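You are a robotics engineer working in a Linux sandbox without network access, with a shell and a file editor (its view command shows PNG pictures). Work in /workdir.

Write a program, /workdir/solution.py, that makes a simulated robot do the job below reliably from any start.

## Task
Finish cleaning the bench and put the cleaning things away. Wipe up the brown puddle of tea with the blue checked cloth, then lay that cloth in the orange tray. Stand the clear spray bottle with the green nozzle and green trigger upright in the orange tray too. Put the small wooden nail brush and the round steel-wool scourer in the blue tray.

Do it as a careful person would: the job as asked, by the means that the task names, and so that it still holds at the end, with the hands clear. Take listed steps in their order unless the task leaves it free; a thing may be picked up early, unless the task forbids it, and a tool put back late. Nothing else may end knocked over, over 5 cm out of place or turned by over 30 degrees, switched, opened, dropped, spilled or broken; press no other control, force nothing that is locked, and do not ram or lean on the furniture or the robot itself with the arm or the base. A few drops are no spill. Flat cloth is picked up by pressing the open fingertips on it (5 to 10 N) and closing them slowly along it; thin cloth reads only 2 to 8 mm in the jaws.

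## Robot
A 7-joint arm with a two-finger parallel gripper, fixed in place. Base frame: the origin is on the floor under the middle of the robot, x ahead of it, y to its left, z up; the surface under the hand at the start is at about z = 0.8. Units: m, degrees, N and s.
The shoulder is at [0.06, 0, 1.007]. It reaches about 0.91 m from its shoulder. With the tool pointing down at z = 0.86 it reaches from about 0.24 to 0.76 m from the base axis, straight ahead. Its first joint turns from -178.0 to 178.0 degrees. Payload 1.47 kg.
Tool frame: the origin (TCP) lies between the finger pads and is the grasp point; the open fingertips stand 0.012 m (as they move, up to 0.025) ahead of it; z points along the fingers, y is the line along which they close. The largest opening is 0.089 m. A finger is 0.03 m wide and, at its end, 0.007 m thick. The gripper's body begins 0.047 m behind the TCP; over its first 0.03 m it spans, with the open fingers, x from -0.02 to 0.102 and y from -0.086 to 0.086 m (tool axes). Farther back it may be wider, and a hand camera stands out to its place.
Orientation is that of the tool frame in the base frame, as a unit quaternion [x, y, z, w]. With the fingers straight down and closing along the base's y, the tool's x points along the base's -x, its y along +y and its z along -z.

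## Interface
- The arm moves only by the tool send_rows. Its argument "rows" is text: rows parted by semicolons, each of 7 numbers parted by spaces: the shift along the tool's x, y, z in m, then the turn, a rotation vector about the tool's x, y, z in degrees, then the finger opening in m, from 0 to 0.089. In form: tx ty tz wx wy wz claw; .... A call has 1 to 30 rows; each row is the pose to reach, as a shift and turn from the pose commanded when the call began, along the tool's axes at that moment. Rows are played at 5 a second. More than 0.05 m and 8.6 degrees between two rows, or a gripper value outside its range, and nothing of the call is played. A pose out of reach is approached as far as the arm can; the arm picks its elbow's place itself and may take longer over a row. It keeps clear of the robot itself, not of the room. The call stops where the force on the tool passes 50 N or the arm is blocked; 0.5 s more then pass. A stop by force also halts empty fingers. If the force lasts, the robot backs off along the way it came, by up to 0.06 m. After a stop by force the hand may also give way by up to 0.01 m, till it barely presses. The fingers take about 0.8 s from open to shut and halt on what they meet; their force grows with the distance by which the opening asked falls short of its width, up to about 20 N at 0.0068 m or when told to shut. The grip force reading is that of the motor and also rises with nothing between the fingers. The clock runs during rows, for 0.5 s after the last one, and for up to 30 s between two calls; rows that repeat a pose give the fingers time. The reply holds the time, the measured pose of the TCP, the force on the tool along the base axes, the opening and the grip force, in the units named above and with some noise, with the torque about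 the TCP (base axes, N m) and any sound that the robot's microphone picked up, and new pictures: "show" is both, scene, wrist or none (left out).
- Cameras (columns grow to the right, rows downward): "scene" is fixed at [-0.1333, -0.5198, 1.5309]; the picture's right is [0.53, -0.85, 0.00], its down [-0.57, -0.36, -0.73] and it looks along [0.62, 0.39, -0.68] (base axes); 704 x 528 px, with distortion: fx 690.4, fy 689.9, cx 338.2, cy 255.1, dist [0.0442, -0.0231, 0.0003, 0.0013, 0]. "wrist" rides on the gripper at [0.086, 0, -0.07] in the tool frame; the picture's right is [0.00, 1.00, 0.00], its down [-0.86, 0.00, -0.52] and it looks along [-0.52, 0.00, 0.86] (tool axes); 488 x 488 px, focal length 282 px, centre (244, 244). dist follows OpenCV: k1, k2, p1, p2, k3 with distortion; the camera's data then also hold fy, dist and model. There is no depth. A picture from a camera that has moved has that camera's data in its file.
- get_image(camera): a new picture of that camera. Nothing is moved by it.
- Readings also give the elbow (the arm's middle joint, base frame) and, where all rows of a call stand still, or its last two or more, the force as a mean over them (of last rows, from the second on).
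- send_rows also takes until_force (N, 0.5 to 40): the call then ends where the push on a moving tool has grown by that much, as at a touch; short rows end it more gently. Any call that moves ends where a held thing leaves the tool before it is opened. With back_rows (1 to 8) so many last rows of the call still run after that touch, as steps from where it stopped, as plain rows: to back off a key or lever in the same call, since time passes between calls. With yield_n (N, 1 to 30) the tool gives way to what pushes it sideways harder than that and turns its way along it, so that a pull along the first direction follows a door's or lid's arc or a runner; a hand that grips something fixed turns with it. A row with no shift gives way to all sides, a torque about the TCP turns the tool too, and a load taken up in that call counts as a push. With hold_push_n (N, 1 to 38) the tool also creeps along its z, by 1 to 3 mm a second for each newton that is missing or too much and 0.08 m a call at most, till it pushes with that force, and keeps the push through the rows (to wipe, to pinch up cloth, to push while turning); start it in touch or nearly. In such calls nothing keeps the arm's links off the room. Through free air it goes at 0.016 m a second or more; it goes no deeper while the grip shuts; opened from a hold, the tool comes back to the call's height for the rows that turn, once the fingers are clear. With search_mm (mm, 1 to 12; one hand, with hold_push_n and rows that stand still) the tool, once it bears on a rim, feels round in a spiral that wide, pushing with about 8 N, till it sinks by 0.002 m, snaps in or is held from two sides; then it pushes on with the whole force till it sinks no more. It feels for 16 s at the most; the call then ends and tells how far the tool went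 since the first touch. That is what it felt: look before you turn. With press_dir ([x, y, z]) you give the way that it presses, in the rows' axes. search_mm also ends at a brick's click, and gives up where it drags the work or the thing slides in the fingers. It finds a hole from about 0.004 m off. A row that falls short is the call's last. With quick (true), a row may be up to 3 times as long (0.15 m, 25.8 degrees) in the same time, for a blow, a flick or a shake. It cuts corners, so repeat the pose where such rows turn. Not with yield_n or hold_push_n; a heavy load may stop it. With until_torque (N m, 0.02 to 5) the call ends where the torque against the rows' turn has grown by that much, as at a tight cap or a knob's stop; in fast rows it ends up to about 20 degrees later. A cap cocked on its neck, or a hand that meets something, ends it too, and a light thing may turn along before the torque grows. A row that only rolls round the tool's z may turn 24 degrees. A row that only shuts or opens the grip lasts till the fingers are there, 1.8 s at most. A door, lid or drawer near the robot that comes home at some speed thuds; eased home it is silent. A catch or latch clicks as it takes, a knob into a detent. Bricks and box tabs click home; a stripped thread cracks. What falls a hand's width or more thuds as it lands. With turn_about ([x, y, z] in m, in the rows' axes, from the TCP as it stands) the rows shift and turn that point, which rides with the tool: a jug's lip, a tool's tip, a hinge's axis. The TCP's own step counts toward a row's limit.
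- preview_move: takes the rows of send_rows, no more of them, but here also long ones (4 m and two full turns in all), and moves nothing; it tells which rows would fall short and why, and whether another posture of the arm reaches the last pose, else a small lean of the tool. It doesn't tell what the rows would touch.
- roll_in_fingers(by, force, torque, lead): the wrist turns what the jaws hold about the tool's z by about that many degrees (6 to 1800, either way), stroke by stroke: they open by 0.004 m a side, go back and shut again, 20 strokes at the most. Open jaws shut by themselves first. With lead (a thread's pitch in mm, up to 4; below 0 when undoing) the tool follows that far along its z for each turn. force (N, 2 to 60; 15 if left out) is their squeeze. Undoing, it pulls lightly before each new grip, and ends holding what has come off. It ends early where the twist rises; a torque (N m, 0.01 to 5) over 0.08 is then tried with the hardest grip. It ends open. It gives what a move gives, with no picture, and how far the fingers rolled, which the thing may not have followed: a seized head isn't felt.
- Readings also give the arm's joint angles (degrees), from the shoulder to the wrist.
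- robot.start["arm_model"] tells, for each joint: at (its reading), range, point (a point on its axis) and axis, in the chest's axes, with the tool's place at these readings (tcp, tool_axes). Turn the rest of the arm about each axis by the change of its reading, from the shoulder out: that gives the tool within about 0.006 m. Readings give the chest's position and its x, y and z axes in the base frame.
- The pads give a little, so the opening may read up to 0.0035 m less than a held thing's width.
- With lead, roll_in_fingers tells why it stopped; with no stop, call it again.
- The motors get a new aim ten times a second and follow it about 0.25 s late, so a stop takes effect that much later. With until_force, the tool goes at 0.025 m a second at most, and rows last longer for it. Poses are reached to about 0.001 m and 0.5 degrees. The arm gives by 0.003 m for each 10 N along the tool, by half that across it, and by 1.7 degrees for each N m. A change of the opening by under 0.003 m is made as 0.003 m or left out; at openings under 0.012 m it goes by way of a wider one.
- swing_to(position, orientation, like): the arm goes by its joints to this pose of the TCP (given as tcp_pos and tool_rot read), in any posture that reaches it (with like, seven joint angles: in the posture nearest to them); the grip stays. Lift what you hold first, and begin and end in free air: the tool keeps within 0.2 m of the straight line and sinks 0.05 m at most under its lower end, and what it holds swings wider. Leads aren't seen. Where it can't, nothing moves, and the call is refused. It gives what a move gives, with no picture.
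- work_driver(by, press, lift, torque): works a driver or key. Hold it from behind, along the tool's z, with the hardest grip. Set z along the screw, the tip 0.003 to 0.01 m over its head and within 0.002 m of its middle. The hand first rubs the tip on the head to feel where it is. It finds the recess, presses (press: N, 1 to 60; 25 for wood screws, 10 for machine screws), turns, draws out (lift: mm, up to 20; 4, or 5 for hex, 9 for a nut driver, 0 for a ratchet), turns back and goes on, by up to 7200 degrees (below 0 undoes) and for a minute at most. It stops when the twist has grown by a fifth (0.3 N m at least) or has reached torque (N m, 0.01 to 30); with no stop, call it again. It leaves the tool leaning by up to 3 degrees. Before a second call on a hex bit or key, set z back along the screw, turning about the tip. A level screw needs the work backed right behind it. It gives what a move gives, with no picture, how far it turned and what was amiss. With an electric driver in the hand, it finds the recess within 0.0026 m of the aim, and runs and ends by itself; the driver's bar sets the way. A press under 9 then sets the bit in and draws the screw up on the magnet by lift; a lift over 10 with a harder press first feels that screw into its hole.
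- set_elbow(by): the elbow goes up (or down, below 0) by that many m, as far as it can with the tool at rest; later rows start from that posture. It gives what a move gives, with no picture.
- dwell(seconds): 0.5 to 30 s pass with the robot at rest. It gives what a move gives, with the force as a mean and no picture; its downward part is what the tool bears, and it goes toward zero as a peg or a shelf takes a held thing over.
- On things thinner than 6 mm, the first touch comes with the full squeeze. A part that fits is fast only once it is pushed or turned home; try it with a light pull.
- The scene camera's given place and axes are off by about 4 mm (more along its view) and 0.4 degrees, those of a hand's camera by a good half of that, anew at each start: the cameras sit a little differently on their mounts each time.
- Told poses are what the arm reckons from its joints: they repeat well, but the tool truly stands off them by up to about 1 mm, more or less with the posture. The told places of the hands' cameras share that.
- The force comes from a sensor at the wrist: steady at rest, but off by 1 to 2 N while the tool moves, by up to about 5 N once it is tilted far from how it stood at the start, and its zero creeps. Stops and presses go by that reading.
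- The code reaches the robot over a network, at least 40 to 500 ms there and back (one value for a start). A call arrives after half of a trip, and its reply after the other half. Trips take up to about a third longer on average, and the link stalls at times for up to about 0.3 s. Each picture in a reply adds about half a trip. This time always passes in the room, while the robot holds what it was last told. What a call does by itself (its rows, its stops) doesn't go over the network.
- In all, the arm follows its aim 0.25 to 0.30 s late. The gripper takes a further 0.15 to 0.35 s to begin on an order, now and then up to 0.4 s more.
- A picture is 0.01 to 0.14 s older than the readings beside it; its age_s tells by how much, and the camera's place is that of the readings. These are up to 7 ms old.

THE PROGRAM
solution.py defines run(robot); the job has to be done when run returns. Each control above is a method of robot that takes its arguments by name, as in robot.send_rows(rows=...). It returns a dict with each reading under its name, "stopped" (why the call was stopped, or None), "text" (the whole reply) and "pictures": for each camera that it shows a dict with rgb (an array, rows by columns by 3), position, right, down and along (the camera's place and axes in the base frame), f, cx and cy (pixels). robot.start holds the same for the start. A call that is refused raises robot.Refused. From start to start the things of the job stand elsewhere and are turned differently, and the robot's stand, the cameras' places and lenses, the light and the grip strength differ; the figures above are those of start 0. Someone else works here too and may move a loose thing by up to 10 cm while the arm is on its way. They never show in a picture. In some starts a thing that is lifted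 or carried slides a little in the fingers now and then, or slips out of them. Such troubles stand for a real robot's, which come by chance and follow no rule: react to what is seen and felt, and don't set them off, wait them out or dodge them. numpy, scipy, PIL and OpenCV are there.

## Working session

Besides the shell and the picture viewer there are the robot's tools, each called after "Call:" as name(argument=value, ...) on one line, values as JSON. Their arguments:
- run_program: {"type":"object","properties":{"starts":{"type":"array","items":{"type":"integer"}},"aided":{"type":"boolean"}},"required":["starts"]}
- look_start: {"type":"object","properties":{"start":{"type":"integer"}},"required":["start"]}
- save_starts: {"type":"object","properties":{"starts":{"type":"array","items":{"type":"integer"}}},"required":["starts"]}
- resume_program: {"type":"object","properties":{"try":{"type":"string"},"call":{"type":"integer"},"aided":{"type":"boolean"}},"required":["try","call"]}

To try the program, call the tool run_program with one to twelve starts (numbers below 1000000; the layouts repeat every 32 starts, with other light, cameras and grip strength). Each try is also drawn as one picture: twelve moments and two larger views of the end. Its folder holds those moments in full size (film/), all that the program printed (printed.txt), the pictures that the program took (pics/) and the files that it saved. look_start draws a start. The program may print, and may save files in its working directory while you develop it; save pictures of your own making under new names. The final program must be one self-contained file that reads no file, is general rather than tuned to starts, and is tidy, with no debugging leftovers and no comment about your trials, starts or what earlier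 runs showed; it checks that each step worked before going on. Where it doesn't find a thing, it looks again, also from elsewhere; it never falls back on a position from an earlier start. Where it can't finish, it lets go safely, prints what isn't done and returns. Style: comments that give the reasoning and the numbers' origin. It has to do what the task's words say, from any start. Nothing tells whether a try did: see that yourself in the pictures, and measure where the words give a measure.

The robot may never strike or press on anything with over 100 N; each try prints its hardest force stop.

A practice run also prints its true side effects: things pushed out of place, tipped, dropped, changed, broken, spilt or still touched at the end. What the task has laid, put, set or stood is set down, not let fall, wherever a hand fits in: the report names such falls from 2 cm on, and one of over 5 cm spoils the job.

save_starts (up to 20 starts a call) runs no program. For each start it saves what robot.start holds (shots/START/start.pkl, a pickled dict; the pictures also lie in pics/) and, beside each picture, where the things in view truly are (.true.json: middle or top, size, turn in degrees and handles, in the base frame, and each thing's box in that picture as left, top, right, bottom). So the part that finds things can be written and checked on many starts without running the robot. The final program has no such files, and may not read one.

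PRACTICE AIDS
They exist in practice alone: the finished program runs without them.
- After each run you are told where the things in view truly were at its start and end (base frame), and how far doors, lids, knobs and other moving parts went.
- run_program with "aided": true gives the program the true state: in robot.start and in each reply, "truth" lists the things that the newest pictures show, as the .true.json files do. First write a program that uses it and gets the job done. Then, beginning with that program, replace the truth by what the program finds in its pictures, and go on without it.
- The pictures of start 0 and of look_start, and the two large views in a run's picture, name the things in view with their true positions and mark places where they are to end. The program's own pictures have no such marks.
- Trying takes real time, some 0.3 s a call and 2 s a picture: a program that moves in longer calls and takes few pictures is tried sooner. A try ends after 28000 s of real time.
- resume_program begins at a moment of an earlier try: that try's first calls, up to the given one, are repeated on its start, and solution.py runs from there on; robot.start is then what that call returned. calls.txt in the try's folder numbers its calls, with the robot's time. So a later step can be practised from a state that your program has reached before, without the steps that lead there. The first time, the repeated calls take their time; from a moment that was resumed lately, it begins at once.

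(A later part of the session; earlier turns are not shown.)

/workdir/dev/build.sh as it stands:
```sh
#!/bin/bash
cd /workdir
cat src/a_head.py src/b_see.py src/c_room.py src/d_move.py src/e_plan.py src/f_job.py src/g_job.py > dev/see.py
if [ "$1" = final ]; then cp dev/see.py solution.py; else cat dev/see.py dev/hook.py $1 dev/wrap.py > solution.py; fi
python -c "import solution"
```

```bash
cd /workdir; dev/build.sh && echo ok; cat dev/hook.py dev/wrap.py dev/moved.py dev/resume.py dev/lg.sh; ls runs
```

```text
ok


def _hook(spy):
    import functools
    def show(v):
        if isinstance(v,Thing): return 'Thing(%.3f %.3f y%.0f s%.2f)%s'%(*v.xy,v.yaw,v.score,' FALLEN'*v.fallen)
        if isinstance(v,Approach): return 'App(%s hov%s cost %.2f clear %.3f)'%(v.pose,v.hover[:3],v.cost,v.clearance)
        if isinstance(v,list) and v and isinstance(v[0],Approach): return show(v[0])
        if isinstance(v,list) and v and isinstance(v[0],np.ndarray): return str([(len(p),p.mean(0)) for p in v])
        if isinstance(v,tuple): return 'n%d z %s clear %.3f'%(len(v[0]),' '.join('%.0f'%(1000*z-800) for z in v[0][::max(1,len(v[0])//8),2]),v[1])
        return str(v)[:80]
    def trace(cls,name,pre=False):
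        if not hasattr(cls,name): return
        f=getattr(cls,name)
        @functools.wraps(f)
        def g(self,*a,**k):
            tag=name+' '+' '.join(x for x in a if isinstance(x,str))
            if pre: spy.note('==',tag)
            t=_tm.process_time()
            try: r=f(self,*a,**k)
            except Mishap as e:
                if pre and name in('clean_up','stand_bottle','put_away'): spy.note('!! MISHAP',tag,e)
                raise
            if not pre: spy.note('  >',tag,show(r),'%.1fs'%(_tm.process_time()-t))
            return r
        setattr(cls,name,g)
    for n in ('find','find_tea','tray_has_moved'): trace(Scout,n)
    for n in ('home_in','lower'): trace(Job,n)
    for n in ('approaches','route'): trace(Planner,n)
    trace(Scout,'survey',True)
    for n in ('clean_up','stand_bottle','put_away','let_go','take','set_down','wipe','pinch_cloth','lay_cloth','roll_brush','raise_bottle'): trace(Job,n,True)


# ======================= development logging (not part of the final program)
import pickle as _pk, time as _tm, traceback as _tb
class _Spy:
    def __init__(s,robot):
        s.r=robot; s.start=robot.start; s.Refused=robot.Refused; s.log=open('log.txt','w'); s.calls=[]; s.last=robot.start; s.n=0; s.t0=_tm.time()
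        s.calls.append(('start',{}, {k:v for k,v in robot.start.items()}))
    def note(s,*a):
        print(*a,file=s.log,flush=True)
    def __getattr__(s,name):
        f=getattr(s.r,name)
        def g(**kw):
            try: r=f(**kw)
            except s.Refused as e:
                s.note('REFUSED',name,e); raise
            s.n+=1; s.calls.append((name,kw,r))
            if name=='get_image': s.note(s.n,'image',kw.get('camera')); s.calls[-1][2]['reading']={k:v for k,v in s.last.items() if k!='pictures'}
            elif 'tcp_pos' in r:
                s.last=r; o={k:v for k,v in kw.items() if k not in('rows','position','orientation','like')}
                s.note(s.n,name,kw['rows'].count(';')+1 if 'rows' in kw else '',o or '','t',r['time'],'p',r['tcp_pos'],'F',r['wrist_force'],'gap',r['finger_gap'],'q',[round(v) for v in r['joint angles']],'STOP '+r['stopped'][:150] if r['stopped'] else '', ' '.join(l for l in r['text'].split('\n') if 'sound' in l or 'heard' in l))
            return r
        return g
_run=run
def run(robot):
    global _spy
    _spy=_Spy(robot); np.set_printoptions(precision=3,suppress=True,linewidth=200)
    try:
        if '_hook' in globals(): _hook(_spy)
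        _run(_spy)
    except Exception:
        _spy.note(_tb.format_exc()); print(_tb.format_exc()[-600:])
    finally:
        _spy.note('real',round(_tm.time()-_spy.t0)); _pk.dump(_spy.calls,open('calls.pkl','wb'))
import sys,re,glob,numpy as np
for d in sorted(glob.glob('runs/'+sys.argv[1]+'_start*')):
    last={}; out=[]; 
    for l in open(d+'/log.txt'):
        m=re.search(r'> find (\w+) Thing\((\S+) (\S+) y(\S+) s(\S+)\)',l)
        if 'MISHAP' in l and ('put_away' in l or 'stand_bottle' in l or 'clean_up' in l): out.append('!'+l.split('MISHAP')[1].strip()[:50]); last={k:v for k,v in last.items() if k in('orange','blue')}
        if l.startswith('== set_down'): last.pop(l.split()[2],None)
        if l.startswith('== pinch'): pin=True
        if l.startswith('== wipe'): last.pop('cloth',None)
        if m:
            p=np.array([float(m[2]),float(m[3])])
            if m[1] in last and np.linalg.norm(p-last[m[1]])>0.015: out.append('%s moved %.3f'%(m[1],np.linalg.norm(p-last[m[1]])))
            last[m[1]]=p
        if re.search(r'> find \w+ None',l): out.append(l.split('>')[1].strip())
    print(d[5:],'wipes',open(d+'/log.txt').read().count('== wipe'),out)
# resume.py RUN 'python code run with job' : writes dev/x_resume.py and builds
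import sys,pickle,os,numpy as np
s=pickle.load(open('runs/'+sys.argv[1]+'/calls.pkl','rb'))[0][2]
L=lambda v:np.asarray(v).tolist()
body='\n'.join('    '+l for l in sys.argv[2].split('\n'))
open('dev/x_resume.py','w').write('''
_AM=%r
_SC=%r
def run(robot):
    robot.start=dict(robot.start); robot.start['arm_model']=_AM; robot.start['pictures']={'scene':_SC}
    job=Job(robot); hand=job.hand; scout=job.scout; hand.opening=min(hand.gap,OPEN)
%s
'''%({k:L(v) for k,v in s['arm_model'].items()},{k:L(s['pictures']['scene'][k]) for k in('position','along')},body))
os.system('dev/build.sh dev/x_resume.py')
#!/bin/bash
# condensed log: dev/lg.sh run [from] [to]
grep -v -E "^[0-9]+ (swing_to|send_rows 2 )" /workdir/runs/$1/log.txt | sed -e 's/q \[.*\] *$//' -e 's/stopped in row/row/' -e 's/the force on the tool changed by as much as was asked.*/touch/' | sed -n "${2:-1},${3:-400}p" | cut -c1-210
003_start0
004_start0
005_start0
006_start11
006_start12
006_start14
006_start15
006_start2
006_start21
006_start22
006_start24
006_start27
006_start28
006_start3
006_start8
007_start0
008_start19
008_start21
008_start28
008_start3
008_start7
008_start8
009_start0
010_start1
010_start21
010_start28
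010_start3
010_start7
010_start8
011_start10
011_start11
011_start12
011_start13
011_start14
011_start15
011_start2
011_start21
011_start4
011_start5
011_start6
011_start9
012_start9
014_start9
015_start9
016_start9
```

Call:
run_program(starts=[16,17,18,20,23,25])

```text
start 16: the program ran to its end; ended at 366 s after 187 calls; force stops 0; side effects: none; picture: runs/017_start16/film.png
truly, at the start (base frame, m): checked cloth middle [0.367, -0.229, 0.803], its own corners [[0.434, -0.291, 0.805], [0.437, -0.287, 0.806], [0.419, -0.289, 0.809], [0.418, -0.284, 0.808]], 26% lying open; tray top [0.362, 0.241, 0.804], turned 138.0 degrees; green-topped spray bottle middle [0.35, -0.41, 0.907], turned -90.0 degrees; nail brush middle [0.552, -0.372, 0.817], turned -125.0 degrees; tray top [0.76, 0.01, 0.804], turned -90.0 degrees; steel scourer middle [0.513, -0.497, 0.817], turned -113.0 degrees; plastic tray middle [0.362, 0.241, 0.826], turned 138.0 degrees; checked cloth middle [0.315, 0.269, 0.807], its own corners [[0.225, 0.261, 0.809], [0.226, 0.257, 0.81], [0.235, 0.271, 0.813], [0.24, 0.269, 0.813]], 26% lying open; spray head middle [0.771, 0.072, 0.945], turned -97.0 degrees; blue nozzle middle [0.778, 0.123, 1.068], turned to 0.0 degrees (shut 0.0, open 90.0); blue trigger middle [0.778, 0.124, 1.032], turned to -0.0 degrees (shut 0.0, open 30.0); blue-topped spray bottle middle [0.771, 0.07, 0.911], turned -97.0 degrees; sponge middle [0.69, -0.21, 0.816]; plastic tray middle [0.76, 0.01, 0.826], turned -90.0 degrees
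truly, at the end (base frame, m): checked cloth middle [0.44, 0.244, 0.819], its own corners [[0.385, 0.3, 0.81], [0.385, 0.295, 0.815], [0.394, 0.3, 0.825], [0.395, 0.296, 0.826]], 13% lying open; tray top [0.362, 0.241, 0.804], turned 138.0 degrees; green-topped spray bottle middle [0.37, 0.17, 0.911], turned 20.0 degrees; nail brush middle [0.797, -0.055, 0.821], turned 40.0 degrees; tray top [0.76, 0.01, 0.804], turned -90.0 degrees; steel scourer middle [0.72, -0.033, 0.821], turned -64.0 degrees; spray head middle [0.771, 0.072, 0.945], turned -97.0 degrees; blue nozzle middle [0.778, 0.123, 1.068], turned to 0.0 degrees (shut 0.0, open 90.0); blue trigger middle [0.778, 0.124, 1.032], turned to -0.0 degrees (shut 0.0, open 30.0); kitchen cleaner trigger middle [0.817, -0.286, 1.025], turned to -0.0 degrees (shut 0.0, open 20.0); blue-topped spray bottle middle [0.771, 0.07, 0.911], turned -97.0 degrees; spray head middle [0.368, 0.17, 0.945], turned 20.0 degrees; green nozzle middle [0.32, 0.152, 1.068], turned to 0.0 degrees (shut 0.0, open 90.0); green trigger middle [0.319, 0.152, 1.032], turned to -0.0 degrees (shut 0.0, open 30.0); soap dispenser pump middle [0.91, -0.2, 0.958], slid to -0.0 (shut 0.0, open 0.013); plastic tray middle [0.76, 0.01, 0.826], turned -90.0 degrees
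truly, parts that move: blue nozzle turns from 0 (shut) to 90 (open) degrees: 0 at the start, 0 to 0 on the way, 0 at the end; blue trigger turns from 0 (shut) to 30 (open) degrees: -0 at the start, -0 to -0 on the way, -0 at the end; green nozzle turns from 0 (shut) to 90 (open) degrees: 0 at the start, 0 to 0 on the way, 0 at the end; green trigger turns from 0 (shut) to 30 (open) degrees: -0 at the start, -0 to -0 on the way, -0 at the end; kitchen cleaner trigger turns from 0 (shut) to 20 (open) degrees: -0 at the start, -0 to -0 on the way, -0 at the end; soap dispenser pump slides from 0 (shut) to 13 (open) mm: -0 at the start, -0 to -0 on the way, -0 at the end
All done.

start 17: the program ran to its end; ended at 400 s after 185 calls; force stops 0; side effects: none; picture: runs/017_start17/film.png
truly, at the start (base frame, m): checked cloth middle [0.317, -0.179, 0.803], its own corners [[0.384, -0.241, 0.805], [0.387, -0.237, 0.806], [0.369, -0.239, 0.809], [0.368, -0.234, 0.808]], 26% lying open; tray top [0.326, 0.272, 0.804], turned 25.0 degrees; green-topped spray bottle middle [0.3, -0.36, 0.907], turned -90.0 degrees; nail brush middle [0.581, -0.274, 0.817], turned 137.0 degrees; tray top [0.71, 0.06, 0.804], turned -90.0 degrees; steel scourer middle [0.514, -0.147, 0.817], turned -3.0 degrees; green nozzle middle [0.3, -0.306, 1.064], turned to 0.0 degrees (shut 0.0, open 90.0); green trigger middle [0.3, -0.305, 1.028], turned to -0.0 degrees (shut 0.0, open 30.0); spray head middle [0.3, -0.358, 0.941], turned -90.0 degrees; kitchen cleaner trigger middle [0.767, -0.236, 1.025], turned to -0.0 degrees (shut 0.0, open 20.0); sponge middle [0.64, -0.16, 0.816]; scrubbing brush middle [0.657, -0.47, 0.842], turned -10.0 degrees; kitchen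 cleaner middle [0.78, -0.27, 0.935], turned -70.0 degrees
truly, at the end (base frame, m): checked cloth middle [0.299, 0.209, 0.819], its own corners [[0.367, 0.22, 0.806], [0.365, 0.23, 0.813], [0.369, 0.234, 0.826], [0.365, 0.231, 0.827]], 13% lying open; tray top [0.326, 0.272, 0.804], turned 25.0 degrees; green-topped spray bottle middle [0.265, 0.299, 0.911], turned 47.0 degrees; nail brush middle [0.75, 0.017, 0.821], turned -122.0 degrees; tray top [0.71, 0.06, 0.804], turned -90.0 degrees; steel scourer middle [0.674, 0.031, 0.821], turned 60.0 degrees; spray head middle [0.721, 0.122, 0.945], turned -97.0 degrees; blue nozzle middle [0.728, 0.173, 1.068], turned to 0.0 degrees (shut 0.0, open 90.0); blue trigger middle [0.728, 0.174, 1.032], turned to -0.0 degrees (shut 0.0, open 30.0); blue-topped spray bottle middle [0.721, 0.119, 0.911], turned -97.0 degrees; kitchen cleaner trigger middle [0.767, -0.236, 1.025], turned to -0.0 degrees (shut 0.0, open 20.0); soap dispenser pump middle [0.86, -0.15, 0.958], slid to -0.0 (shut 0.0, open 0.013); plastic tray middle [0.71, 0.06, 0.826], turned -90.0 degrees; sponge middle [0.64, -0.16, 0.816]; measuring jug middle [0.675, 0.3, 0.872], turned 110.0 degrees
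truly, parts that move: green nozzle turns from 0 (shut) to 90 (open) degrees: 0 at the start, 0 to 0 on the way, 0 at the end; green trigger turns from 0 (shut) to 30 (open) degrees: -0 at the start, -0 to -0 on the way, -0 at the end; kitchen cleaner trigger turns from 0 (shut) to 20 (open) degrees: -0 at the start, -0 to -0 on the way, -0 at the end; blue nozzle turns from 0 (shut) to 90 (open) degrees: 0 at the start, 0 to 0 on the way, 0 at the end; blue trigger turns from 0 (shut) to 30 (open) degrees: -0 at the start, -0 to -0 on the way, -0 at the end; soap dispenser pump slides from 0 (shut) to 13 (open) mm: -0 at the start, -0 to -0 on the way, -0 at the end
All done.

start 18: the program ran to its end; ended at 350 s after 184 calls; force stops 0; side effects: none; picture: runs/017_start18/film.png
truly, at the start (base frame, m): checked cloth middle [0.367, -0.229, 0.803], its own corners [[0.434, -0.291, 0.805], [0.437, -0.287, 0.806], [0.419, -0.289, 0.809], [0.418, -0.284, 0.808]], 26% lying open; tray top [0.376, 0.166, 0.804], turned -4.0 degrees; green-topped spray bottle middle [0.35, -0.41, 0.907], turned -90.0 degrees; nail brush middle [0.553, -0.226, 0.817], turned -61.0 degrees; tray top [0.76, 0.01, 0.804], turned -90.0 degrees; steel scourer middle [0.623, -0.35, 0.817], turned 56.0 degrees; green nozzle middle [0.35, -0.356, 1.064], turned to 0.0 degrees (shut 0.0, open 90.0); green trigger middle [0.35, -0.355, 1.028], turned to -0.0 degrees (shut 0.0, open 30.0); spray head middle [0.35, -0.408, 0.941], turned -90.0 degrees; sponge middle [0.69, -0.21, 0.816]; kitchen cleaner trigger middle [0.817, -0.286, 1.025], turned to -0.0 degrees (shut 0.0, open 20.0); kitchen cleaner middle [0.83, -0.32, 0.935], turned -70.0 degrees
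truly, at the end (base frame, m): checked cloth middle [0.322, 0.115, 0.819], its own corners [[0.399, 0.105, 0.805], [0.397, 0.109, 0.806], [0.396, 0.099, 0.826], [0.39, 0.102, 0.827]], 12% lying open; tray top [0.376, 0.166, 0.804], turned -4.0 degrees; green-topped spray bottle middle [0.329, 0.217, 0.911], turned 18.0 degrees; nail brush middle [0.791, -0.039, 0.821], turned 52.0 degrees; tray top [0.76, 0.01, 0.804], turned -90.0 degrees; steel scourer middle [0.719, -0.023, 0.821], turned 110.0 degrees; spray head middle [0.771, 0.072, 0.945], turned -97.0 degrees; blue nozzle middle [0.778, 0.123, 1.068], turned to 0.0 degrees (shut 0.0, open 90.0); blue trigger middle [0.778, 0.124, 1.032], turned to -0.0 degrees (shut 0.0, open 30.0); blue-topped spray bottle middle [0.771, 0.069, 0.911], turned -97.0 degrees; kitchen cleaner trigger middle [0.817, -0.286, 1.025], turned to -0.0 degrees (shut 0.0, open 20.0); spray head middle [0.327, 0.216, 0.945], turned 18.0 degrees; plastic tray middle [0.76, 0.01, 0.826], turned -90.0 degrees; soap dispenser pump middle [0.91, -0.2, 0.958], slid to -0.0 (shut 0.0, open 0.013); green nozzle middle [0.278, 0.2, 1.068], turned to 0.0 degrees (shut 0.0, open 90.0); measuring jug middle [0.725, 0.25, 0.872], turned 110.0 degrees
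truly, parts that move: green nozzle turns from 0 (shut) to 90 (open) degrees: 0 at the start, 0 to 0 on the way, 0 at the end; green trigger turns from 0 (shut) to 30 (open) degrees: -0 at the start, -0 to -0 on the way, -0 at the end; kitchen cleaner trigger turns from 0 (shut) to 20 (open) degrees: -0 at the start, -0 to -0 on the way, -0 at the end; blue nozzle turns from 0 (shut) to 90 (open) degrees: 0 at the start, 0 to 0 on the way, 0 at the end; blue trigger turns from 0 (shut) to 30 (open) degrees: -0 at the start, -0 to -0 on the way, -0 at the end; right double base unit door turns from 0 (shut) to 108 (open) degrees: 0 at the start, 0 to 0 on the way, 0 at the end; left double base unit door turns from 0 (shut) to 108 (open) degrees: 0 at the start, 0 to 0 on the way, 0 at the end; top drawer slides from 0 (shut) to 475 (open) mm: 0 at the start, 0 to 0 on the way, 0 at the end
All done.

start 20: the program ran to its end; ended at 348 s after 187 calls; force stops 0; side effects: none; picture: runs/017_start20/film.png
truly, at the start (base frame, m): checked cloth middle [0.367, -0.229, 0.803], its own corners [[0.434, -0.291, 0.805], [0.437, -0.287, 0.806], [0.419, -0.289, 0.809], [0.418, -0.284, 0.808]], 26% lying open; tray top [0.409, 0.248, 0.804], turned -75.0 degrees; green-topped spray bottle middle [0.35, -0.41, 0.907], turned -90.0 degrees; nail brush middle [0.518, -0.097, 0.817], turned 24.0 degrees; tray top [0.76, 0.01, 0.804], turned -90.0 degrees; steel scourer middle [0.707, -0.394, 0.817], turned 69.0 degrees; green nozzle middle [0.35, -0.356, 1.064], turned to 0.0 degrees (shut 0.0, open 90.0); green trigger middle [0.35, -0.355, 1.028], turned to -0.0 degrees (shut 0.0, open 30.0); spray head middle [0.771, 0.072, 0.945], turned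 -97.0 degrees; blue nozzle middle [0.778, 0.123, 1.068], turned to 0.0 degrees (shut 0.0, open 90.0); blue trigger middle [0.778, 0.124, 1.032], turned to -0.0 degrees (shut 0.0, open 30.0); spray head middle [0.35, -0.408, 0.941], turned -90.0 degrees; checked cloth middle [0.433, 0.198, 0.807], its own corners [[0.513, 0.156, 0.809], [0.515, 0.16, 0.81], [0.498, 0.153, 0.813], [0.496, 0.158, 0.813]], 27% lying open; blue-topped spray bottle middle [0.771, 0.069, 0.911], turned -97.0 degrees; plastic tray middle [0.409, 0.248, 0.826], turned -75.0 degrees; sponge middle [0.69, -0.21, 0.816]
truly, at the end (base frame, m): checked cloth middle [0.441, 0.315, 0.817], its own corners [[0.404, 0.361, 0.806], [0.404, 0.358, 0.805], [0.386, 0.346, 0.823], [0.388, 0.344, 0.824]], 12% lying open; tray top [0.409, 0.248, 0.804], turned -75.0 degrees; green-topped spray bottle middle [0.357, 0.301, 0.911], turned 36.0 degrees; nail brush middle [0.795, -0.038, 0.821], turned 48.0 degrees; tray top [0.76, 0.01, 0.804], turned -90.0 degrees; steel scourer middle [0.723, -0.015, 0.821], turned 104.0 degrees; spray head middle [0.771, 0.072, 0.945], turned -97.0 degrees; blue nozzle middle [0.778, 0.123, 1.068], turned to 0.0 degrees (shut 0.0, open 90.0); blue trigger middle [0.778, 0.124, 1.032], turned to -0.0 degrees (shut 0.0, open 30.0); blue-topped spray bottle middle [0.771, 0.069, 0.911], turned -97.0 degrees; kitchen cleaner trigger middle [0.817, -0.286, 1.025], turned to -0.0 degrees (shut 0.0, open 20.0); plastic tray middle [0.76, 0.01, 0.826], turned -90.0 degrees; soap dispenser pump middle [0.91, -0.2, 0.958], slid to -0.0 (shut 0.0, open 0.013); measuring jug middle [0.725, 0.25, 0.872], turned 110.0 degrees
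truly, parts that move: green nozzle turns from 0 (shut) to 90 (open) degrees: 0 at the start, 0 to 0 on the way, 0 at the end; green trigger turns from 0 (shut) to 30 (open) degrees: -0 at the start, -0 to -0 on the way, -0 at the end; blue nozzle turns from 0 (shut) to 90 (open) degrees: 0 at the start, 0 to 0 on the way, 0 at the end; blue trigger turns from 0 (shut) to 30 (open) degrees: -0 at the start, -0 to -0 on the way, -0 at the end; kitchen cleaner trigger turns from 0 (shut) to 20 (open) degrees: -0 at the start, -0 to -0 on the way, -0 at the end; soap dispenser pump slides from 0 (shut) to 13 (open) mm: -0 at the start, -0 to -0 on the way, -0 at the end
All done.

start 23: the program ran to its end; ended at 390 s after 185 calls; force stops 0; side effects: none; picture: runs/017_start23/film.png
truly, at the start (base frame, m): checked cloth middle [0.367, -0.229, 0.803], its own corners [[0.434, -0.291, 0.805], [0.437, -0.287, 0.806], [0.419, -0.289, 0.809], [0.418, -0.284, 0.808]], 26% lying open; tray top [0.368, 0.202, 0.804], turned -103.0 degrees; green-topped spray bottle middle [0.35, -0.41, 0.907], turned -90.0 degrees; nail brush middle [0.514, -0.481, 0.817], turned -90.0 degrees; tray top [0.76, 0.01, 0.804], turned -90.0 degrees; steel scourer middle [0.586, -0.336, 0.817], turned -2.0 degrees; checked cloth middle [0.366, 0.147, 0.807], its own corners [[0.418, 0.072, 0.809], [0.422, 0.076, 0.81], [0.404, 0.077, 0.813], [0.404, 0.082, 0.813]], 27% lying open; plastic tray middle [0.368, 0.202, 0.826], turned -103.0 degrees; green nozzle middle [0.35, -0.356, 1.064], turned to 0.0 degrees (shut 0.0, open 90.0); green trigger middle [0.35, -0.355, 1.028], turned to -0.0 degrees (shut 0.0, open 30.0); spray head middle [0.35, -0.408, 0.941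], turned -90.0 degrees; spray head middle [0.771, 0.072, 0.945], turned -97.0 degrees; blue nozzle middle [0.778, 0.123, 1.068], turned to 0.0 degrees (shut 0.0, open 90.0)
truly, at the end (base frame, m): checked cloth middle [0.318, 0.266, 0.821], its own corners [[0.321, 0.333, 0.826], [0.311, 0.335, 0.825], [0.346, 0.327, 0.822], [0.335, 0.332, 0.835]], 12% lying open; tray top [0.368, 0.202, 0.804], turned -103.0 degrees; green-topped spray bottle middle [0.422, 0.252, 0.911], turned 9.0 degrees; nail brush middle [0.802, -0.039, 0.821], turned 64.0 degrees; tray top [0.76, 0.01, 0.804], turned -90.0 degrees; steel scourer middle [0.724, -0.021, 0.821], turned 28.0 degrees; spray head middle [0.771, 0.072, 0.945], turned -97.0 degrees; blue nozzle middle [0.778, 0.123, 1.068], turned to 0.0 degrees (shut 0.0, open 90.0); blue trigger middle [0.778, 0.124, 1.032], turned to -0.0 degrees (shut 0.0, open 30.0); blue-topped spray bottle middle [0.771, 0.069, 0.911], turned -97.0 degrees; kitchen cleaner trigger middle [0.817, -0.286, 1.025], turned to -0.0 degrees (shut 0.0, open 20.0); spray head middle [0.42, 0.252, 0.945], turned 9.0 degrees; green nozzle middle [0.369, 0.244, 1.068], turned to 0.0 degrees (shut 0.0, open 90.0); green trigger middle [0.368, 0.244, 1.032], turned to -0.0 degrees (shut 0.0, open 30.0); plastic tray middle [0.76, 0.01, 0.826], turned -90.0 degrees; soap dispenser pump middle [0.91, -0.2, 0.958], slid to -0.0 (shut 0.0, open 0.013)
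truly, parts that move: green nozzle turns from 0 (shut) to 90 (open) degrees: 0 at the start, 0 to 0 on the way, 0 at the end; green trigger turns from 0 (shut) to 30 (open) degrees: -0 at the start, -0 to -0 on the way, -0 at the end; blue nozzle turns from 0 (shut) to 90 (open) degrees: 0 at the start, 0 to 0 on the way, 0 at the end; blue trigger turns from 0 (shut) to 30 (open) degrees: -0 at the start, -0 to -0 on the way, -0 at the end; kitchen cleaner trigger turns from 0 (shut) to 20 (open) degrees: -0 at the start, -0 to -0 on the way, -0 at the end; soap dispenser pump slides from 0 (shut) to 13 (open) mm: -0 at the start, -0 to -0 on the way, -0 at the end
All done.

start 25: the program ran to its end; ended at 438 s after 210 calls; force stops 0; side effects: none; picture: runs/017_start25/film.png
truly, at the start (base frame, m): checked cloth middle [0.417, -0.229, 0.803], its own corners [[0.484, -0.291, 0.805], [0.487, -0.287, 0.806], [0.469, -0.289, 0.809], [0.468, -0.284, 0.808]], 26% lying open; tray top [0.481, 0.204, 0.804], turned -75.0 degrees; green-topped spray bottle middle [0.4, -0.41, 0.907], turned -90.0 degrees; nail brush middle [0.621, -0.385, 0.817], turned 100.0 degrees; tray top [0.81, 0.01, 0.804], turned -90.0 degrees; steel scourer middle [0.749, -0.37, 0.817], turned 66.0 degrees; green trigger middle [0.4, -0.356, 1.028], turned to -0.0 degrees (shut 0.0, open 30.0); green nozzle middle [0.4, -0.356, 1.064], turned to 0.0 degrees (shut 0.0, open 90.0); checked cloth middle [0.505, 0.154, 0.807], its own corners [[0.585, 0.112, 0.809], [0.587, 0.116, 0.81], [0.57, 0.109, 0.813], [0.568, 0.114, 0.813]], 27% lying open; plastic tray middle [0.481, 0.204, 0.826], turned -75.0 degrees; spray head middle [0.4, -0.408, 0.941], turned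 -90.0 degrees; spray head middle [0.821, 0.072, 0.945], turned -97.0 degrees
truly, at the end (base frame, m): checked cloth middle [0.409, 0.242, 0.817], its own corners [[0.411, 0.305, 0.809], [0.407, 0.303, 0.807], [0.374, 0.298, 0.825], [0.377, 0.297, 0.826]], 13% lying open; tray top [0.481, 0.204, 0.804], turned -75.0 degrees; green-topped spray bottle middle [0.508, 0.268, 0.911], turned 37.0 degrees; nail brush middle [0.843, -0.046, 0.821], turned -140.0 degrees; tray top [0.81, 0.01, 0.804], turned -90.0 degrees; steel scourer middle [0.762, -0.022, 0.821], turned 95.0 degrees; spray head middle [0.821, 0.072, 0.945], turned -97.0 degrees; blue nozzle middle [0.828, 0.123, 1.068], turned to 0.0 degrees (shut 0.0, open 90.0); blue trigger middle [0.828, 0.124, 1.032], turned to -0.0 degrees (shut 0.0, open 30.0); green nozzle middle [0.465, 0.236, 1.068], turned to 0.0 degrees (shut 0.0, open 90.0); spray head middle [0.506, 0.266, 0.945], turned 37.0 degrees; green trigger middle [0.464, 0.235, 1.032], turned to -0.0 degrees (shut 0.0, open 30.0); blue-topped spray bottle middle [0.821, 0.069, 0.911], turned -97.0 degrees; kitchen cleaner trigger middle [0.867, -0.286, 1.025], turned to -0.0 degrees (shut 0.0, open 20.0); plastic tray middle [0.81, 0.01, 0.826], turned -90.0 degrees; soap dispenser pump middle [0.96, -0.2, 0.958], slid to -0.0 (shut 0.0, open 0.013)
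truly, parts that move: green trigger turns from 0 (shut) to 30 (open) degrees: -0 at the start, -0 to -0 on the way, -0 at the end; green nozzle turns from 0 (shut) to 90 (open) degrees: 0 at the start, 0 to 0 on the way, 0 at the end; blue nozzle turns from 0 (shut) to 90 (open) degrees: 0 at the start, 0 to 0 on the way, 0 at the end; blue trigger turns from 0 (shut) to 30 (open) degrees: -0 at the start, -0 to -0 on the way, -0 at the end; kitchen cleaner trigger turns from 0 (shut) to 20 (open) degrees: -0 at the start, -0 to -0 on the way, -0 at the end; soap dispenser pump slides from 0 (shut) to 13 (open) mm: -0 at the start, -0 to -0 on the way, -0 at the end
While trying to put the nail brush in the blue tray: the jaws do not hold the brush
All done.
```

```bash
cd /workdir; python dev/moved.py 017; grep -n "MISHAP" runs/017_start25/log.txt; dev/lg.sh 017_start25 | grep -n -B22 -A25 "MISHAP" | cut -c1-190
```

```text
017_start16 wipes 1 []
017_start17 wipes 1 []
017_start18 wipes 1 []
017_start20 wipes 1 []
017_start23 wipes 1 []
017_start25 wipes 1 ['!put_away brush the jaws do not hold the brush']
198:!! MISHAP put_away brush the jaws do not hold the brush
114-  > route  n10 z 326 334 342 350 359 367 375 384 392 400 clear 0.035 0.0s
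115-114 send_rows 11  t 248.3 p [0.5046, 0.2688, 1.201] F [-0.3, -0.3, -0.1] gap 0.0598 
116-117 image wrist
117-  > find bottle Thing(0.507 0.268 y-144 s0.83) 0.0s
118-== put_away brush
119-120 image wrist
120-  > find brush Thing(0.621 -0.385 y-79 s1.00) 0.1s
121-123 image wrist
122-126 image wrist
123-  > find blue Thing(0.808 0.011 y-90 s0.79) 0.0s
124-  > approaches  App([ 0.778 -0.027  0.834 19.237  8.994  1.725] hov[ 0.772 -0.03   0.904] cost 0.33 clear 0.017) 1.5s
125-  > approaches  App([ 0.836 -0.049  0.835 46.09  23.141 -8.615] hov[ 0.815 -0.058  0.905] cost 1.62 clear 0.017) 1.7s
126-== take brush
127-129 image wrist
128-  > find brush Thing(0.621 -0.385 y-80 s1.00) 0.1s
129-  > approaches  App([  0.62   -0.379   0.832 -79.695  26.673   0.201] hov[ 0.613 -0.342  0.912] cost 0.16 clear 0.030) 0.8s
130-  > route  n16 z 401 362 324 285 247 208 169 131 clear 0.058 0.0s
131-130 send_rows 17  t 274.5 p [0.6129, -0.3438, 0.9112] F [-0.8, -0.4, 0.4] gap 0.0577 
132-131 image wrist
133-  > home_in brush App([  0.621  -0.378   0.832 -79.695  26.673   0.201] hov[ 0.614 -0.341  0.912] cost 0.16 clear 0.030) 1.0s
134-133 send_rows 18 {'until_force': 3.0} t 280.5 p [0.6212, -0.3781, 0.8315] F [-0.3, 0.0, 0.5] gap 0.0577 
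135-134 send_rows 11  t 285.3 p [0.6212, -0.3782, 0.8318] F [-0.3, 0.1, 0.5] gap 0.0 
136:!! MISHAP put_away brush the jaws do not hold the brush
137-== let_go 
138-135 send_rows 8  t 289.1 p [0.6211, -0.3782, 0.8318] F [-0.4, 0.1, 0.4] gap 0.0347 
139-136 send_rows 5  t 290.9 p [0.6158, -0.3516, 0.8855] F [-0.8, 0.2, 0.4] gap 0.0347 
140-== put_away brush
141-  > route  n17 z 104 141 178 215 252 289 326 363 400 clear 0.043 0.0s
142-137 send_rows 18  t 295.4 p [0.4996, -0.2776, 1.2002] F [-0.8, 0.0, 0.6] gap 0.0347 
143-140 image wrist
144-  > find brush Thing(0.557 -0.322 y-76 s1.00) 0.1s
145-143 image wrist
146-  > find brush Thing(0.557 -0.322 y-76 s1.00) 0.0s
147-146 image wrist
148-149 image wrist
149-  > find blue Thing(0.809 0.011 y-90 s0.78) 0.0s
150-  > approaches  App([ 0.77  -0.025  0.834 11.289  7.803 -0.175] hov[ 0.769 -0.025  0.904] cost 0.23 clear 0.020) 1.5s
151-  > approaches  App([ 0.832 -0.046  0.835 47.275 21.157 -8.489] hov[ 0.823 -0.049  0.905] cost 1.60 clear 0.019) 1.7s
152-== take brush
153-152 image wrist
154-  > find brush Thing(0.557 -0.322 y-76 s1.00) 0.1s
155-  > approaches  App([  0.556  -0.318   0.831 -75.972  21.049  -0.024] hov[ 0.549 -0.288  0.911] cost 0.08 clear 0.060) 0.8s
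156-  > route  n16 z 400 361 323 284 246 207 169 131 clear 0.057 0.0s
157-153 send_rows 17  t 322.1 p [0.5489, -0.2893, 0.9115] F [-0.4, 0.3, 0.3] gap 0.0577 
158-154 image wrist
159-  > home_in brush App([  0.557  -0.317   0.831 -75.972  21.049  -0.024] hov[ 0.549 -0.288  0.911] cost 0.08 clear 0.060) 0.9s
160-156 send_rows 18 {'until_force': 3.0} t 328.2 p [0.5568, -0.317, 0.831] F [-0.4, 0.2, 0.7] gap 0.0577 
161-157 send_rows 11  t 332.2 p [0.5567, -0.3168, 0.8313] F [-0.6, 0.3, 0.8] gap 0.036 
```

View /workdir/runs/017_start25/film.png

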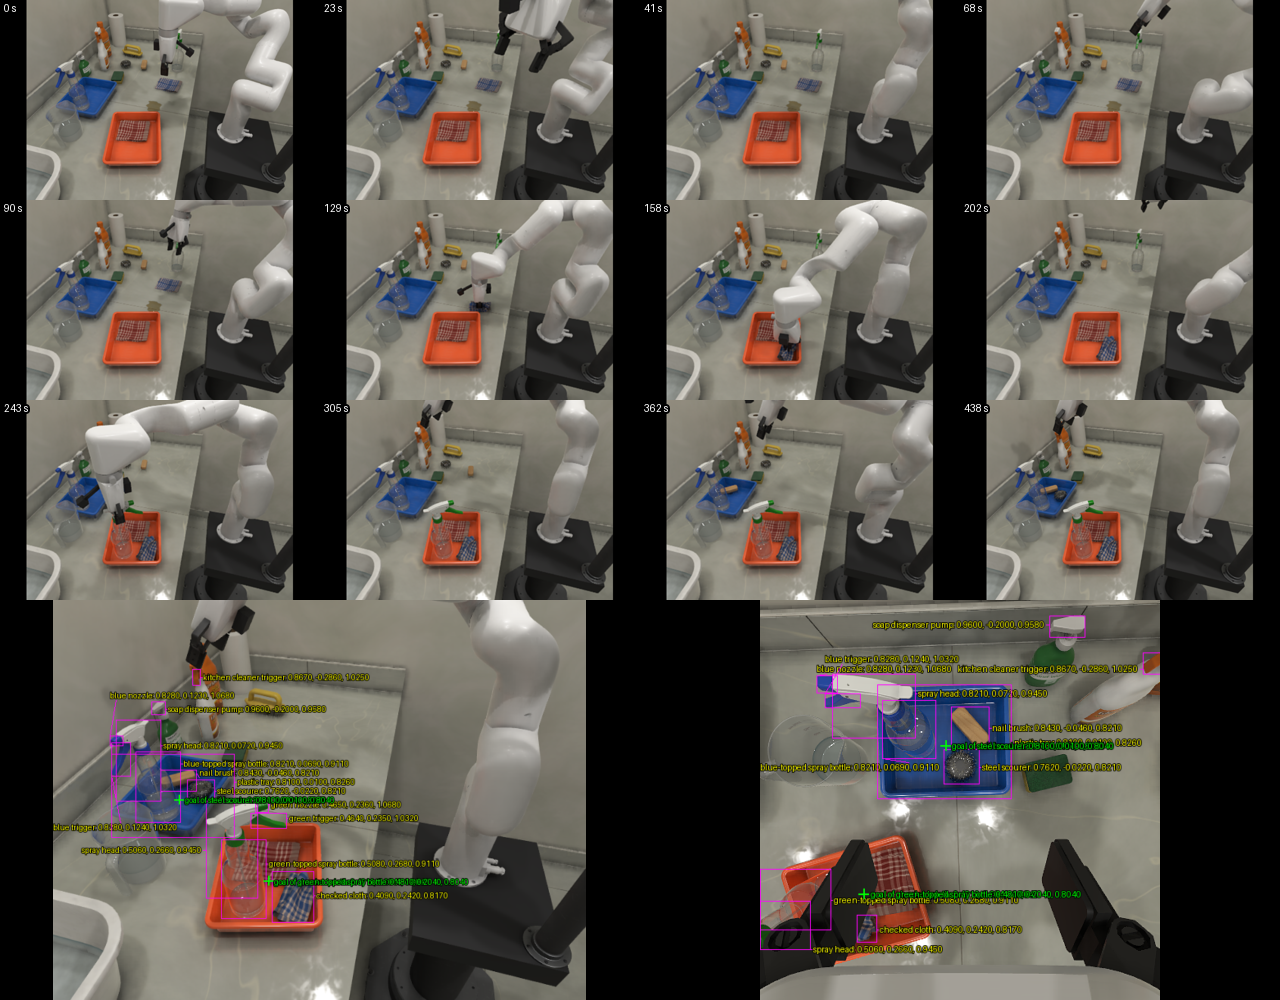

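```bash
cd /workdir; dev/lg.sh 011_start6 | grep -n -A14 -B3 "MISHAP" | cut -c1-190 | head -90
```

```text
131-134 send_rows 17 {'until_force': 3.0} t 242.8 p [0.5852, -0.1702, 0.8318] F [-0.4, -0.7, -0.1] gap 0.0576 
132-135 send_rows 11  t 246.7 p [0.5849, -0.1705, 0.8317] F [-0.6, -0.9, 0.0] gap 0.0355 
133-136 send_rows 6  t 248.2 p [0.5752, -0.1617, 0.8835] F [-0.3, -0.9, -0.2] gap 0.0148 q [-20, 10, 4, 125, -18, 30, 40] STOP row 5: the held thing left the tool; the commanded pose is now 
134:!! MISHAP take brush row 5: the held thing left the tool; the commanded pose is now the measured one
135:!! MISHAP put_away brush row 5: the held thing left the tool; the commanded pose is now the measured one
136-== let_go 
137-137 send_rows 8  t 251.7 p [0.5756, -0.1615, 0.8838] F [-0.3, -0.9, -0.4] gap 0.05 
138-138 send_rows 5  t 253.3 p [0.5606, -0.1489, 0.9398] F [-0.2, -1.0, -0.5] gap 0.05 
139-== put_away brush
140-  > route  [[  0.561  -0.149   1.027 -40.891  18.337  -0.783] [  0.561  -0.149   1.113 -40.891  18.337  -0.783] [  0.561  -0.149   1.2   -40.891  18.337  -0.783]] 0.059999995231628425 0.
141-139 send_rows 10  t 256.2 p [0.5608, -0.1489, 1.2002] F [-0.3, -0.9, -0.7] gap 0.05 
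142-142 image wrist
143-  > find brush Thing(0.584 -0.167 y-43 s1.00) 0.0s
144-145 image wrist
145-148 image wrist
146-  > find blue Thing(0.810 0.014 y89 s0.84) 0.1s
147-  > approaches  App([ 0.777 -0.026  0.834 15.771  8.225 -0.845] hov[ 0.776 -0.026  0.914] cost 0.27 clear 0.019) 1.7s
148-  > approaches  App([ 0.84  -0.048  0.836 45.026 22.696 -9.218] hov[ 0.824 -0.054  0.916] cost 1.74 clear 0.015) 2.1s
149-== take brush
--
161-== set_down brush
162-  > route  [[ 0.563 -0.159  0.865 -6.838 18.828 -4.03 ] [ 0.643 -0.074  0.927 43.573 21.624 -8.38 ] [ 0.81  -0.06   0.919 46.226 21.771 -8.609]] 0.03144835904240608 0.5s
163-158 send_rows 24  t 293.0 p [0.6225, -0.0963, 0.9113] F [-0.2, -0.6, 0.0] gap 0.024 q [-16, 11, 4, 120, 15, 29, -53] STOP row 15: the held thing left the tool; the commanded pose is now 
164:!! MISHAP set_down brush row 15: the held thing left the tool; the commanded pose is now the measured one
165:!! MISHAP put_away brush row 15: the held thing left the tool; the commanded pose is now the measured one
166-== let_go 
167-159 send_rows 8  t 295.9 p [0.6222, -0.0965, 0.9109] F [0.0, -0.6, 0.2] gap 0.0585 
168-160 send_rows 6  t 297.8 p [0.6004, -0.1004, 0.9676] F [-0.2, -0.7, -0.6] gap 0.0585 
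169-== put_away brush
170-  > route  [[ 0.597 -0.1    1.045 30.447 20.834 -7.055] [ 0.594 -0.099  1.123 30.447 20.834 -7.055] [ 0.591 -0.099  1.2   30.447 20.834 -7.055]] 0.059999995231628425 0.0s
171-161 send_rows 7  t 299.9 p [0.591, -0.0982, 1.2001] F [-0.3, -0.5, -0.2] gap 0.0585 
172-164 image wrist
173-  > find brush Thing(0.640 -0.147 y-7 s0.67) 0.0s
174-167 image wrist
175-  > find brush Thing(0.640 -0.147 y-7 s0.66) 0.0s
176-170 image wrist
177-173 image wrist
178-  > find blue Thing(0.810 0.014 y89 s0.84) 0.1s
179-  > approaches  App([ 0.771 -0.021  0.834 11.17   7.175  1.768] hov[ 0.768 -0.022  0.914] cost 0.21 clear 0.021) 1.6s
```

```bash
cd /workdir; python dev/resume.py 011_start6 'scout.note("brush",Thing(np.array([0.64,-0.147])))
scout.note("blue",Thing(np.array([0.81,0.014]),89.0))
scout.things["brush"]=scout.locate("brush")
job.roll_brush()
print(scout.locate("brush"))' && echo built
```

```text
built
```

Call:
resume_program(try="011_start6", call=161)

```text
start 6: the program ran to its end; ended at 329 s after 20 calls; force stops 0; side effects: nail brush tipped; nail brush was dropped, not set down; nail brush was let fall 5 cm into its place; picture: runs/018_start6/film.png
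truly, at the start (base frame, m): checked cloth middle [0.417, -0.229, 0.803], its own corners [[0.484, -0.291, 0.805], [0.487, -0.287, 0.806], [0.469, -0.289, 0.809], [0.468, -0.284, 0.808]], 26% lying open; tray top [0.384, 0.201, 0.804], turned -97.0 degrees; green-topped spray bottle middle [0.4, -0.41, 0.907], turned -90.0 degrees; nail brush middle [0.587, -0.176, 0.817], turned -41.0 degrees; tray top [0.81, 0.01, 0.804], turned -90.0 degrees; steel scourer middle [0.702, -0.414, 0.817], turned -15.0 degrees; green nozzle middle [0.4, -0.356, 1.064], turned to 0.0 degrees (shut 0.0, open 90.0); green trigger middle [0.4, -0.355, 1.028], turned to -0.0 degrees (shut 0.0, open 30.0); spray head middle [0.4, -0.408, 0.941], turned -90.0 degrees; kitchen cleaner trigger middle [0.867, -0.286, 1.025], turned to -0.0 degrees (shut 0.0, open 20.0); sponge middle [0.74, -0.21, 0.816]
truly, at the end (base frame, m): checked cloth middle [0.333, 0.265, 0.819], its own corners [[0.359, 0.318, 0.806], [0.354, 0.317, 0.805], [0.335, 0.324, 0.814], [0.33, 0.328, 0.834]], 11% lying open; tray top [0.384, 0.201, 0.804], turned -97.0 degrees; green-topped spray bottle middle [0.432, 0.256, 0.911], turned 14.0 degrees; nail brush middle [0.64, -0.137, 0.817], turned 36.0 degrees; tray top [0.812, 0.01, 0.804], turned -89.0 degrees; steel scourer middle [0.702, -0.414, 0.817], turned -15.0 degrees; spray head middle [0.822, 0.072, 0.945], turned -96.0 degrees; blue nozzle middle [0.828, 0.123, 1.068], turned to 0.0 degrees (shut 0.0, open 90.0); kitchen cleaner trigger middle [0.867, -0.286, 1.025], turned to -0.0 degrees (shut 0.0, open 20.0); blue trigger middle [0.828, 0.124, 1.032], turned to -0.0 degrees (shut 0.0, open 30.0); green nozzle middle [0.38, 0.243, 1.068], turned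 to 0.0 degrees (shut 0.0, open 90.0); spray head middle [0.429, 0.255, 0.945], turned 14.0 degrees; green trigger middle [0.379, 0.243, 1.032], turned to -0.0 degrees (shut 0.0, open 30.0); sponge middle [0.74, -0.21, 0.816]
truly, parts that move: green nozzle turns from 0 (shut) to 90 (open) degrees: 0 at the start, 0 to 0 on the way, 0 at the end; green trigger turns from 0 (shut) to 30 (open) degrees: -0 at the start, -0 to -0 on the way, -0 at the end; kitchen cleaner trigger turns from 0 (shut) to 20 (open) degrees: -0 at the start, -0 to -0 on the way, -0 at the end; right double base unit door turns from 0 (shut) to 108 (open) degrees: 0 at the start, 0 to 0 on the way, 0 at the end; left double base unit door turns from 0 (shut) to 108 (open) degrees: 0 at the start, 0 to 0 on the way, 0 at the end; blue trigger turns from 0 (shut) to 30 (open) degrees: -0 at the start, -0 to -0 on the way, -0 at the end; second drawer slides from 0 (shut) to 475 (open) mm: 0 at the start, 0 to 0 on the way, 0 at the end; soap dispenser pump slides from 0 (shut) to 13 (open) mm: -0 at the start, -0 to -0 on the way, -0 at the end
Thing(xy=array([ 0.641, -0.133]), yaw=np.float64(35.554652118007766), score=0.8548418655525895, fallen=True, patch=None)
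```

```bash
cd /workdir; dev/lg.sh 018_start6; cat dev/crop.py; ls runs/018_start6/pics runs/018_start6/film
```

```text
3 image wrist
  > find brush Thing(0.647 -0.141 y37 s0.85) FALLEN 0.1s
== roll_brush 
6 image wrist
  > find brush Thing(0.647 -0.142 y38 s0.85) FALLEN 0.1s
  > approaches  App([ 0.666 -0.167  0.849 37.581  0.175  0.   ] hov[ 0.666 -0.167  0.909] cost 0.15 clear 0.034) 0.2s
  > route  n18 z 403 369 334 299 265 230 196 161 126 clear 0.053 0.0s
7 send_rows 19  t 308.3 p [0.6665, -0.1676, 0.9083] F [-0.1, -0.1, -0.8] gap 0.0 
8 image wrist
  > find brush Thing(0.651 -0.141 y35 s0.79) FALLEN 0.0s
  > approaches  App([ 0.669 -0.167  0.849 35.491  0.304  0.   ] hov[ 0.669 -0.167  0.909] cost 0.14 clear 0.032) 0.2s
  > route  n10 z 108 108 109 109 109 109 109 109 109 109 clear 0.051 0.0s
9 send_rows 11  t 311.7 p [0.6689, -0.1672, 0.9095] F [-0.3, -0.5, -0.8] gap 0.0 
10 image wrist
  > home_in brush App([ 0.669 -0.167  0.849 35.491  0.304  0.   ] hov[ 0.669 -0.167  0.909] cost 0.14 clear 0.032) 0.6s
11 send_rows 13 {'until_force': 4.0} t 315.2 p [0.6698, -0.1667, 0.8492] F [0.0, -0.4, -0.5] gap 0.0 
13 send_rows 4 {'until_force': 4.0} t 317.8 p [0.6576, -0.1504, 0.8596] F [0.2, -0.4, -0.7] gap 0.0 
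14 send_rows 4 {'until_force': 4.0} t 319.3 p [0.6478, -0.1374, 0.8666] F [0.2, -0.1, -0.5] gap 0.0 
15 send_rows 4 {'until_force': 4.0} t 320.8 p [0.6388, -0.1235, 0.8672] F [-0.2, -0.1, -0.7] gap 0.0 
16 send_rows 4  t 322.2 p [0.6375, -0.1241, 0.8979] F [-0.3, -0.2, -0.4] gap 0.0 
  > route  n16 z 117 155 192 230 268 306 343 381 clear 0.059 0.0s
17 send_rows 17  t 326.3 p [0.5696, -0.11, 1.1998] F [-0.6, -0.8, -0.7] gap 0.0 
20 image wrist
  > find brush Thing(0.641 -0.133 y36 s0.85) FALLEN 0.1s
real 13
# crop.py half mats run:call:x:y ... crops round a world point (call -1: last picture)
import sys; sys.path.insert(0,'dev')
from t5 import *
half=int(sys.argv[1]); mats=[m for m in sys.argv[2].split(',') if m!='-']; ims=[]; cache={}; S=200 if mats else 300
for a in sys.argv[3:]:
    run,n,x,y,*z=a.split(':'); 
    if run not in cache: cache[run]=pickle.load(open('runs/'+run+'/calls.pkl','rb'))
    C=cache[run]; n=int(n)
    if n<0: n=[i for i,c in enumerate(C) if c[0]=='get_image'][n]
    r=C[n][2]; rd=r['reading']; d=r['pictures']['wrist']
    v=View(d,np.array(rd['tcp_pos']),Rotation.from_quat(rd['tool_rot']).as_matrix(),rd['finger_gap'])
    p=np.array([[float(x),float(y),float(z[0]) if z else 0.82]]); c=v.project(p)[0]; h=int(half/1000*v.focal[0]/np.linalg.norm(p[0]-v.eye))
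    L=[np.ascontiguousarray(d['rgb'][...,::-1])]
    if mats:
        m=np.zeros(L[0].shape,np.float32)
        for k,name in enumerate(mats): m[...,2-k]=np.nan_to_num(v.maps[name],nan=0.2)*255
        L.append(m.astype(np.uint8))
    for im in L: ims.append(cv2.resize(cv2.getRectSubPix(im,(2*h,2*h),(float(c[0]),float(c[1]))),(S,S),interpolation=cv2.INTER_CUBIC))
mont(ims,'view/m1.png',1200//S,1)
runs/018_start6/film:
00_0s.png
01_18s.png
02_36s.png
03_65s.png
04_87s.png
05_111s.png
06_139s.png
07_164s.png
08_197s.png
09_247s.png
10_291s.png
11_329s.png

runs/018_start6/pics:
197_wrist.json
197_wrist.png
200_wrist.json
200_wrist.png
203_wrist.json
203_wrist.png
205_wrist.json
205_wrist.png
216_wrist.json
216_wrist.png
```

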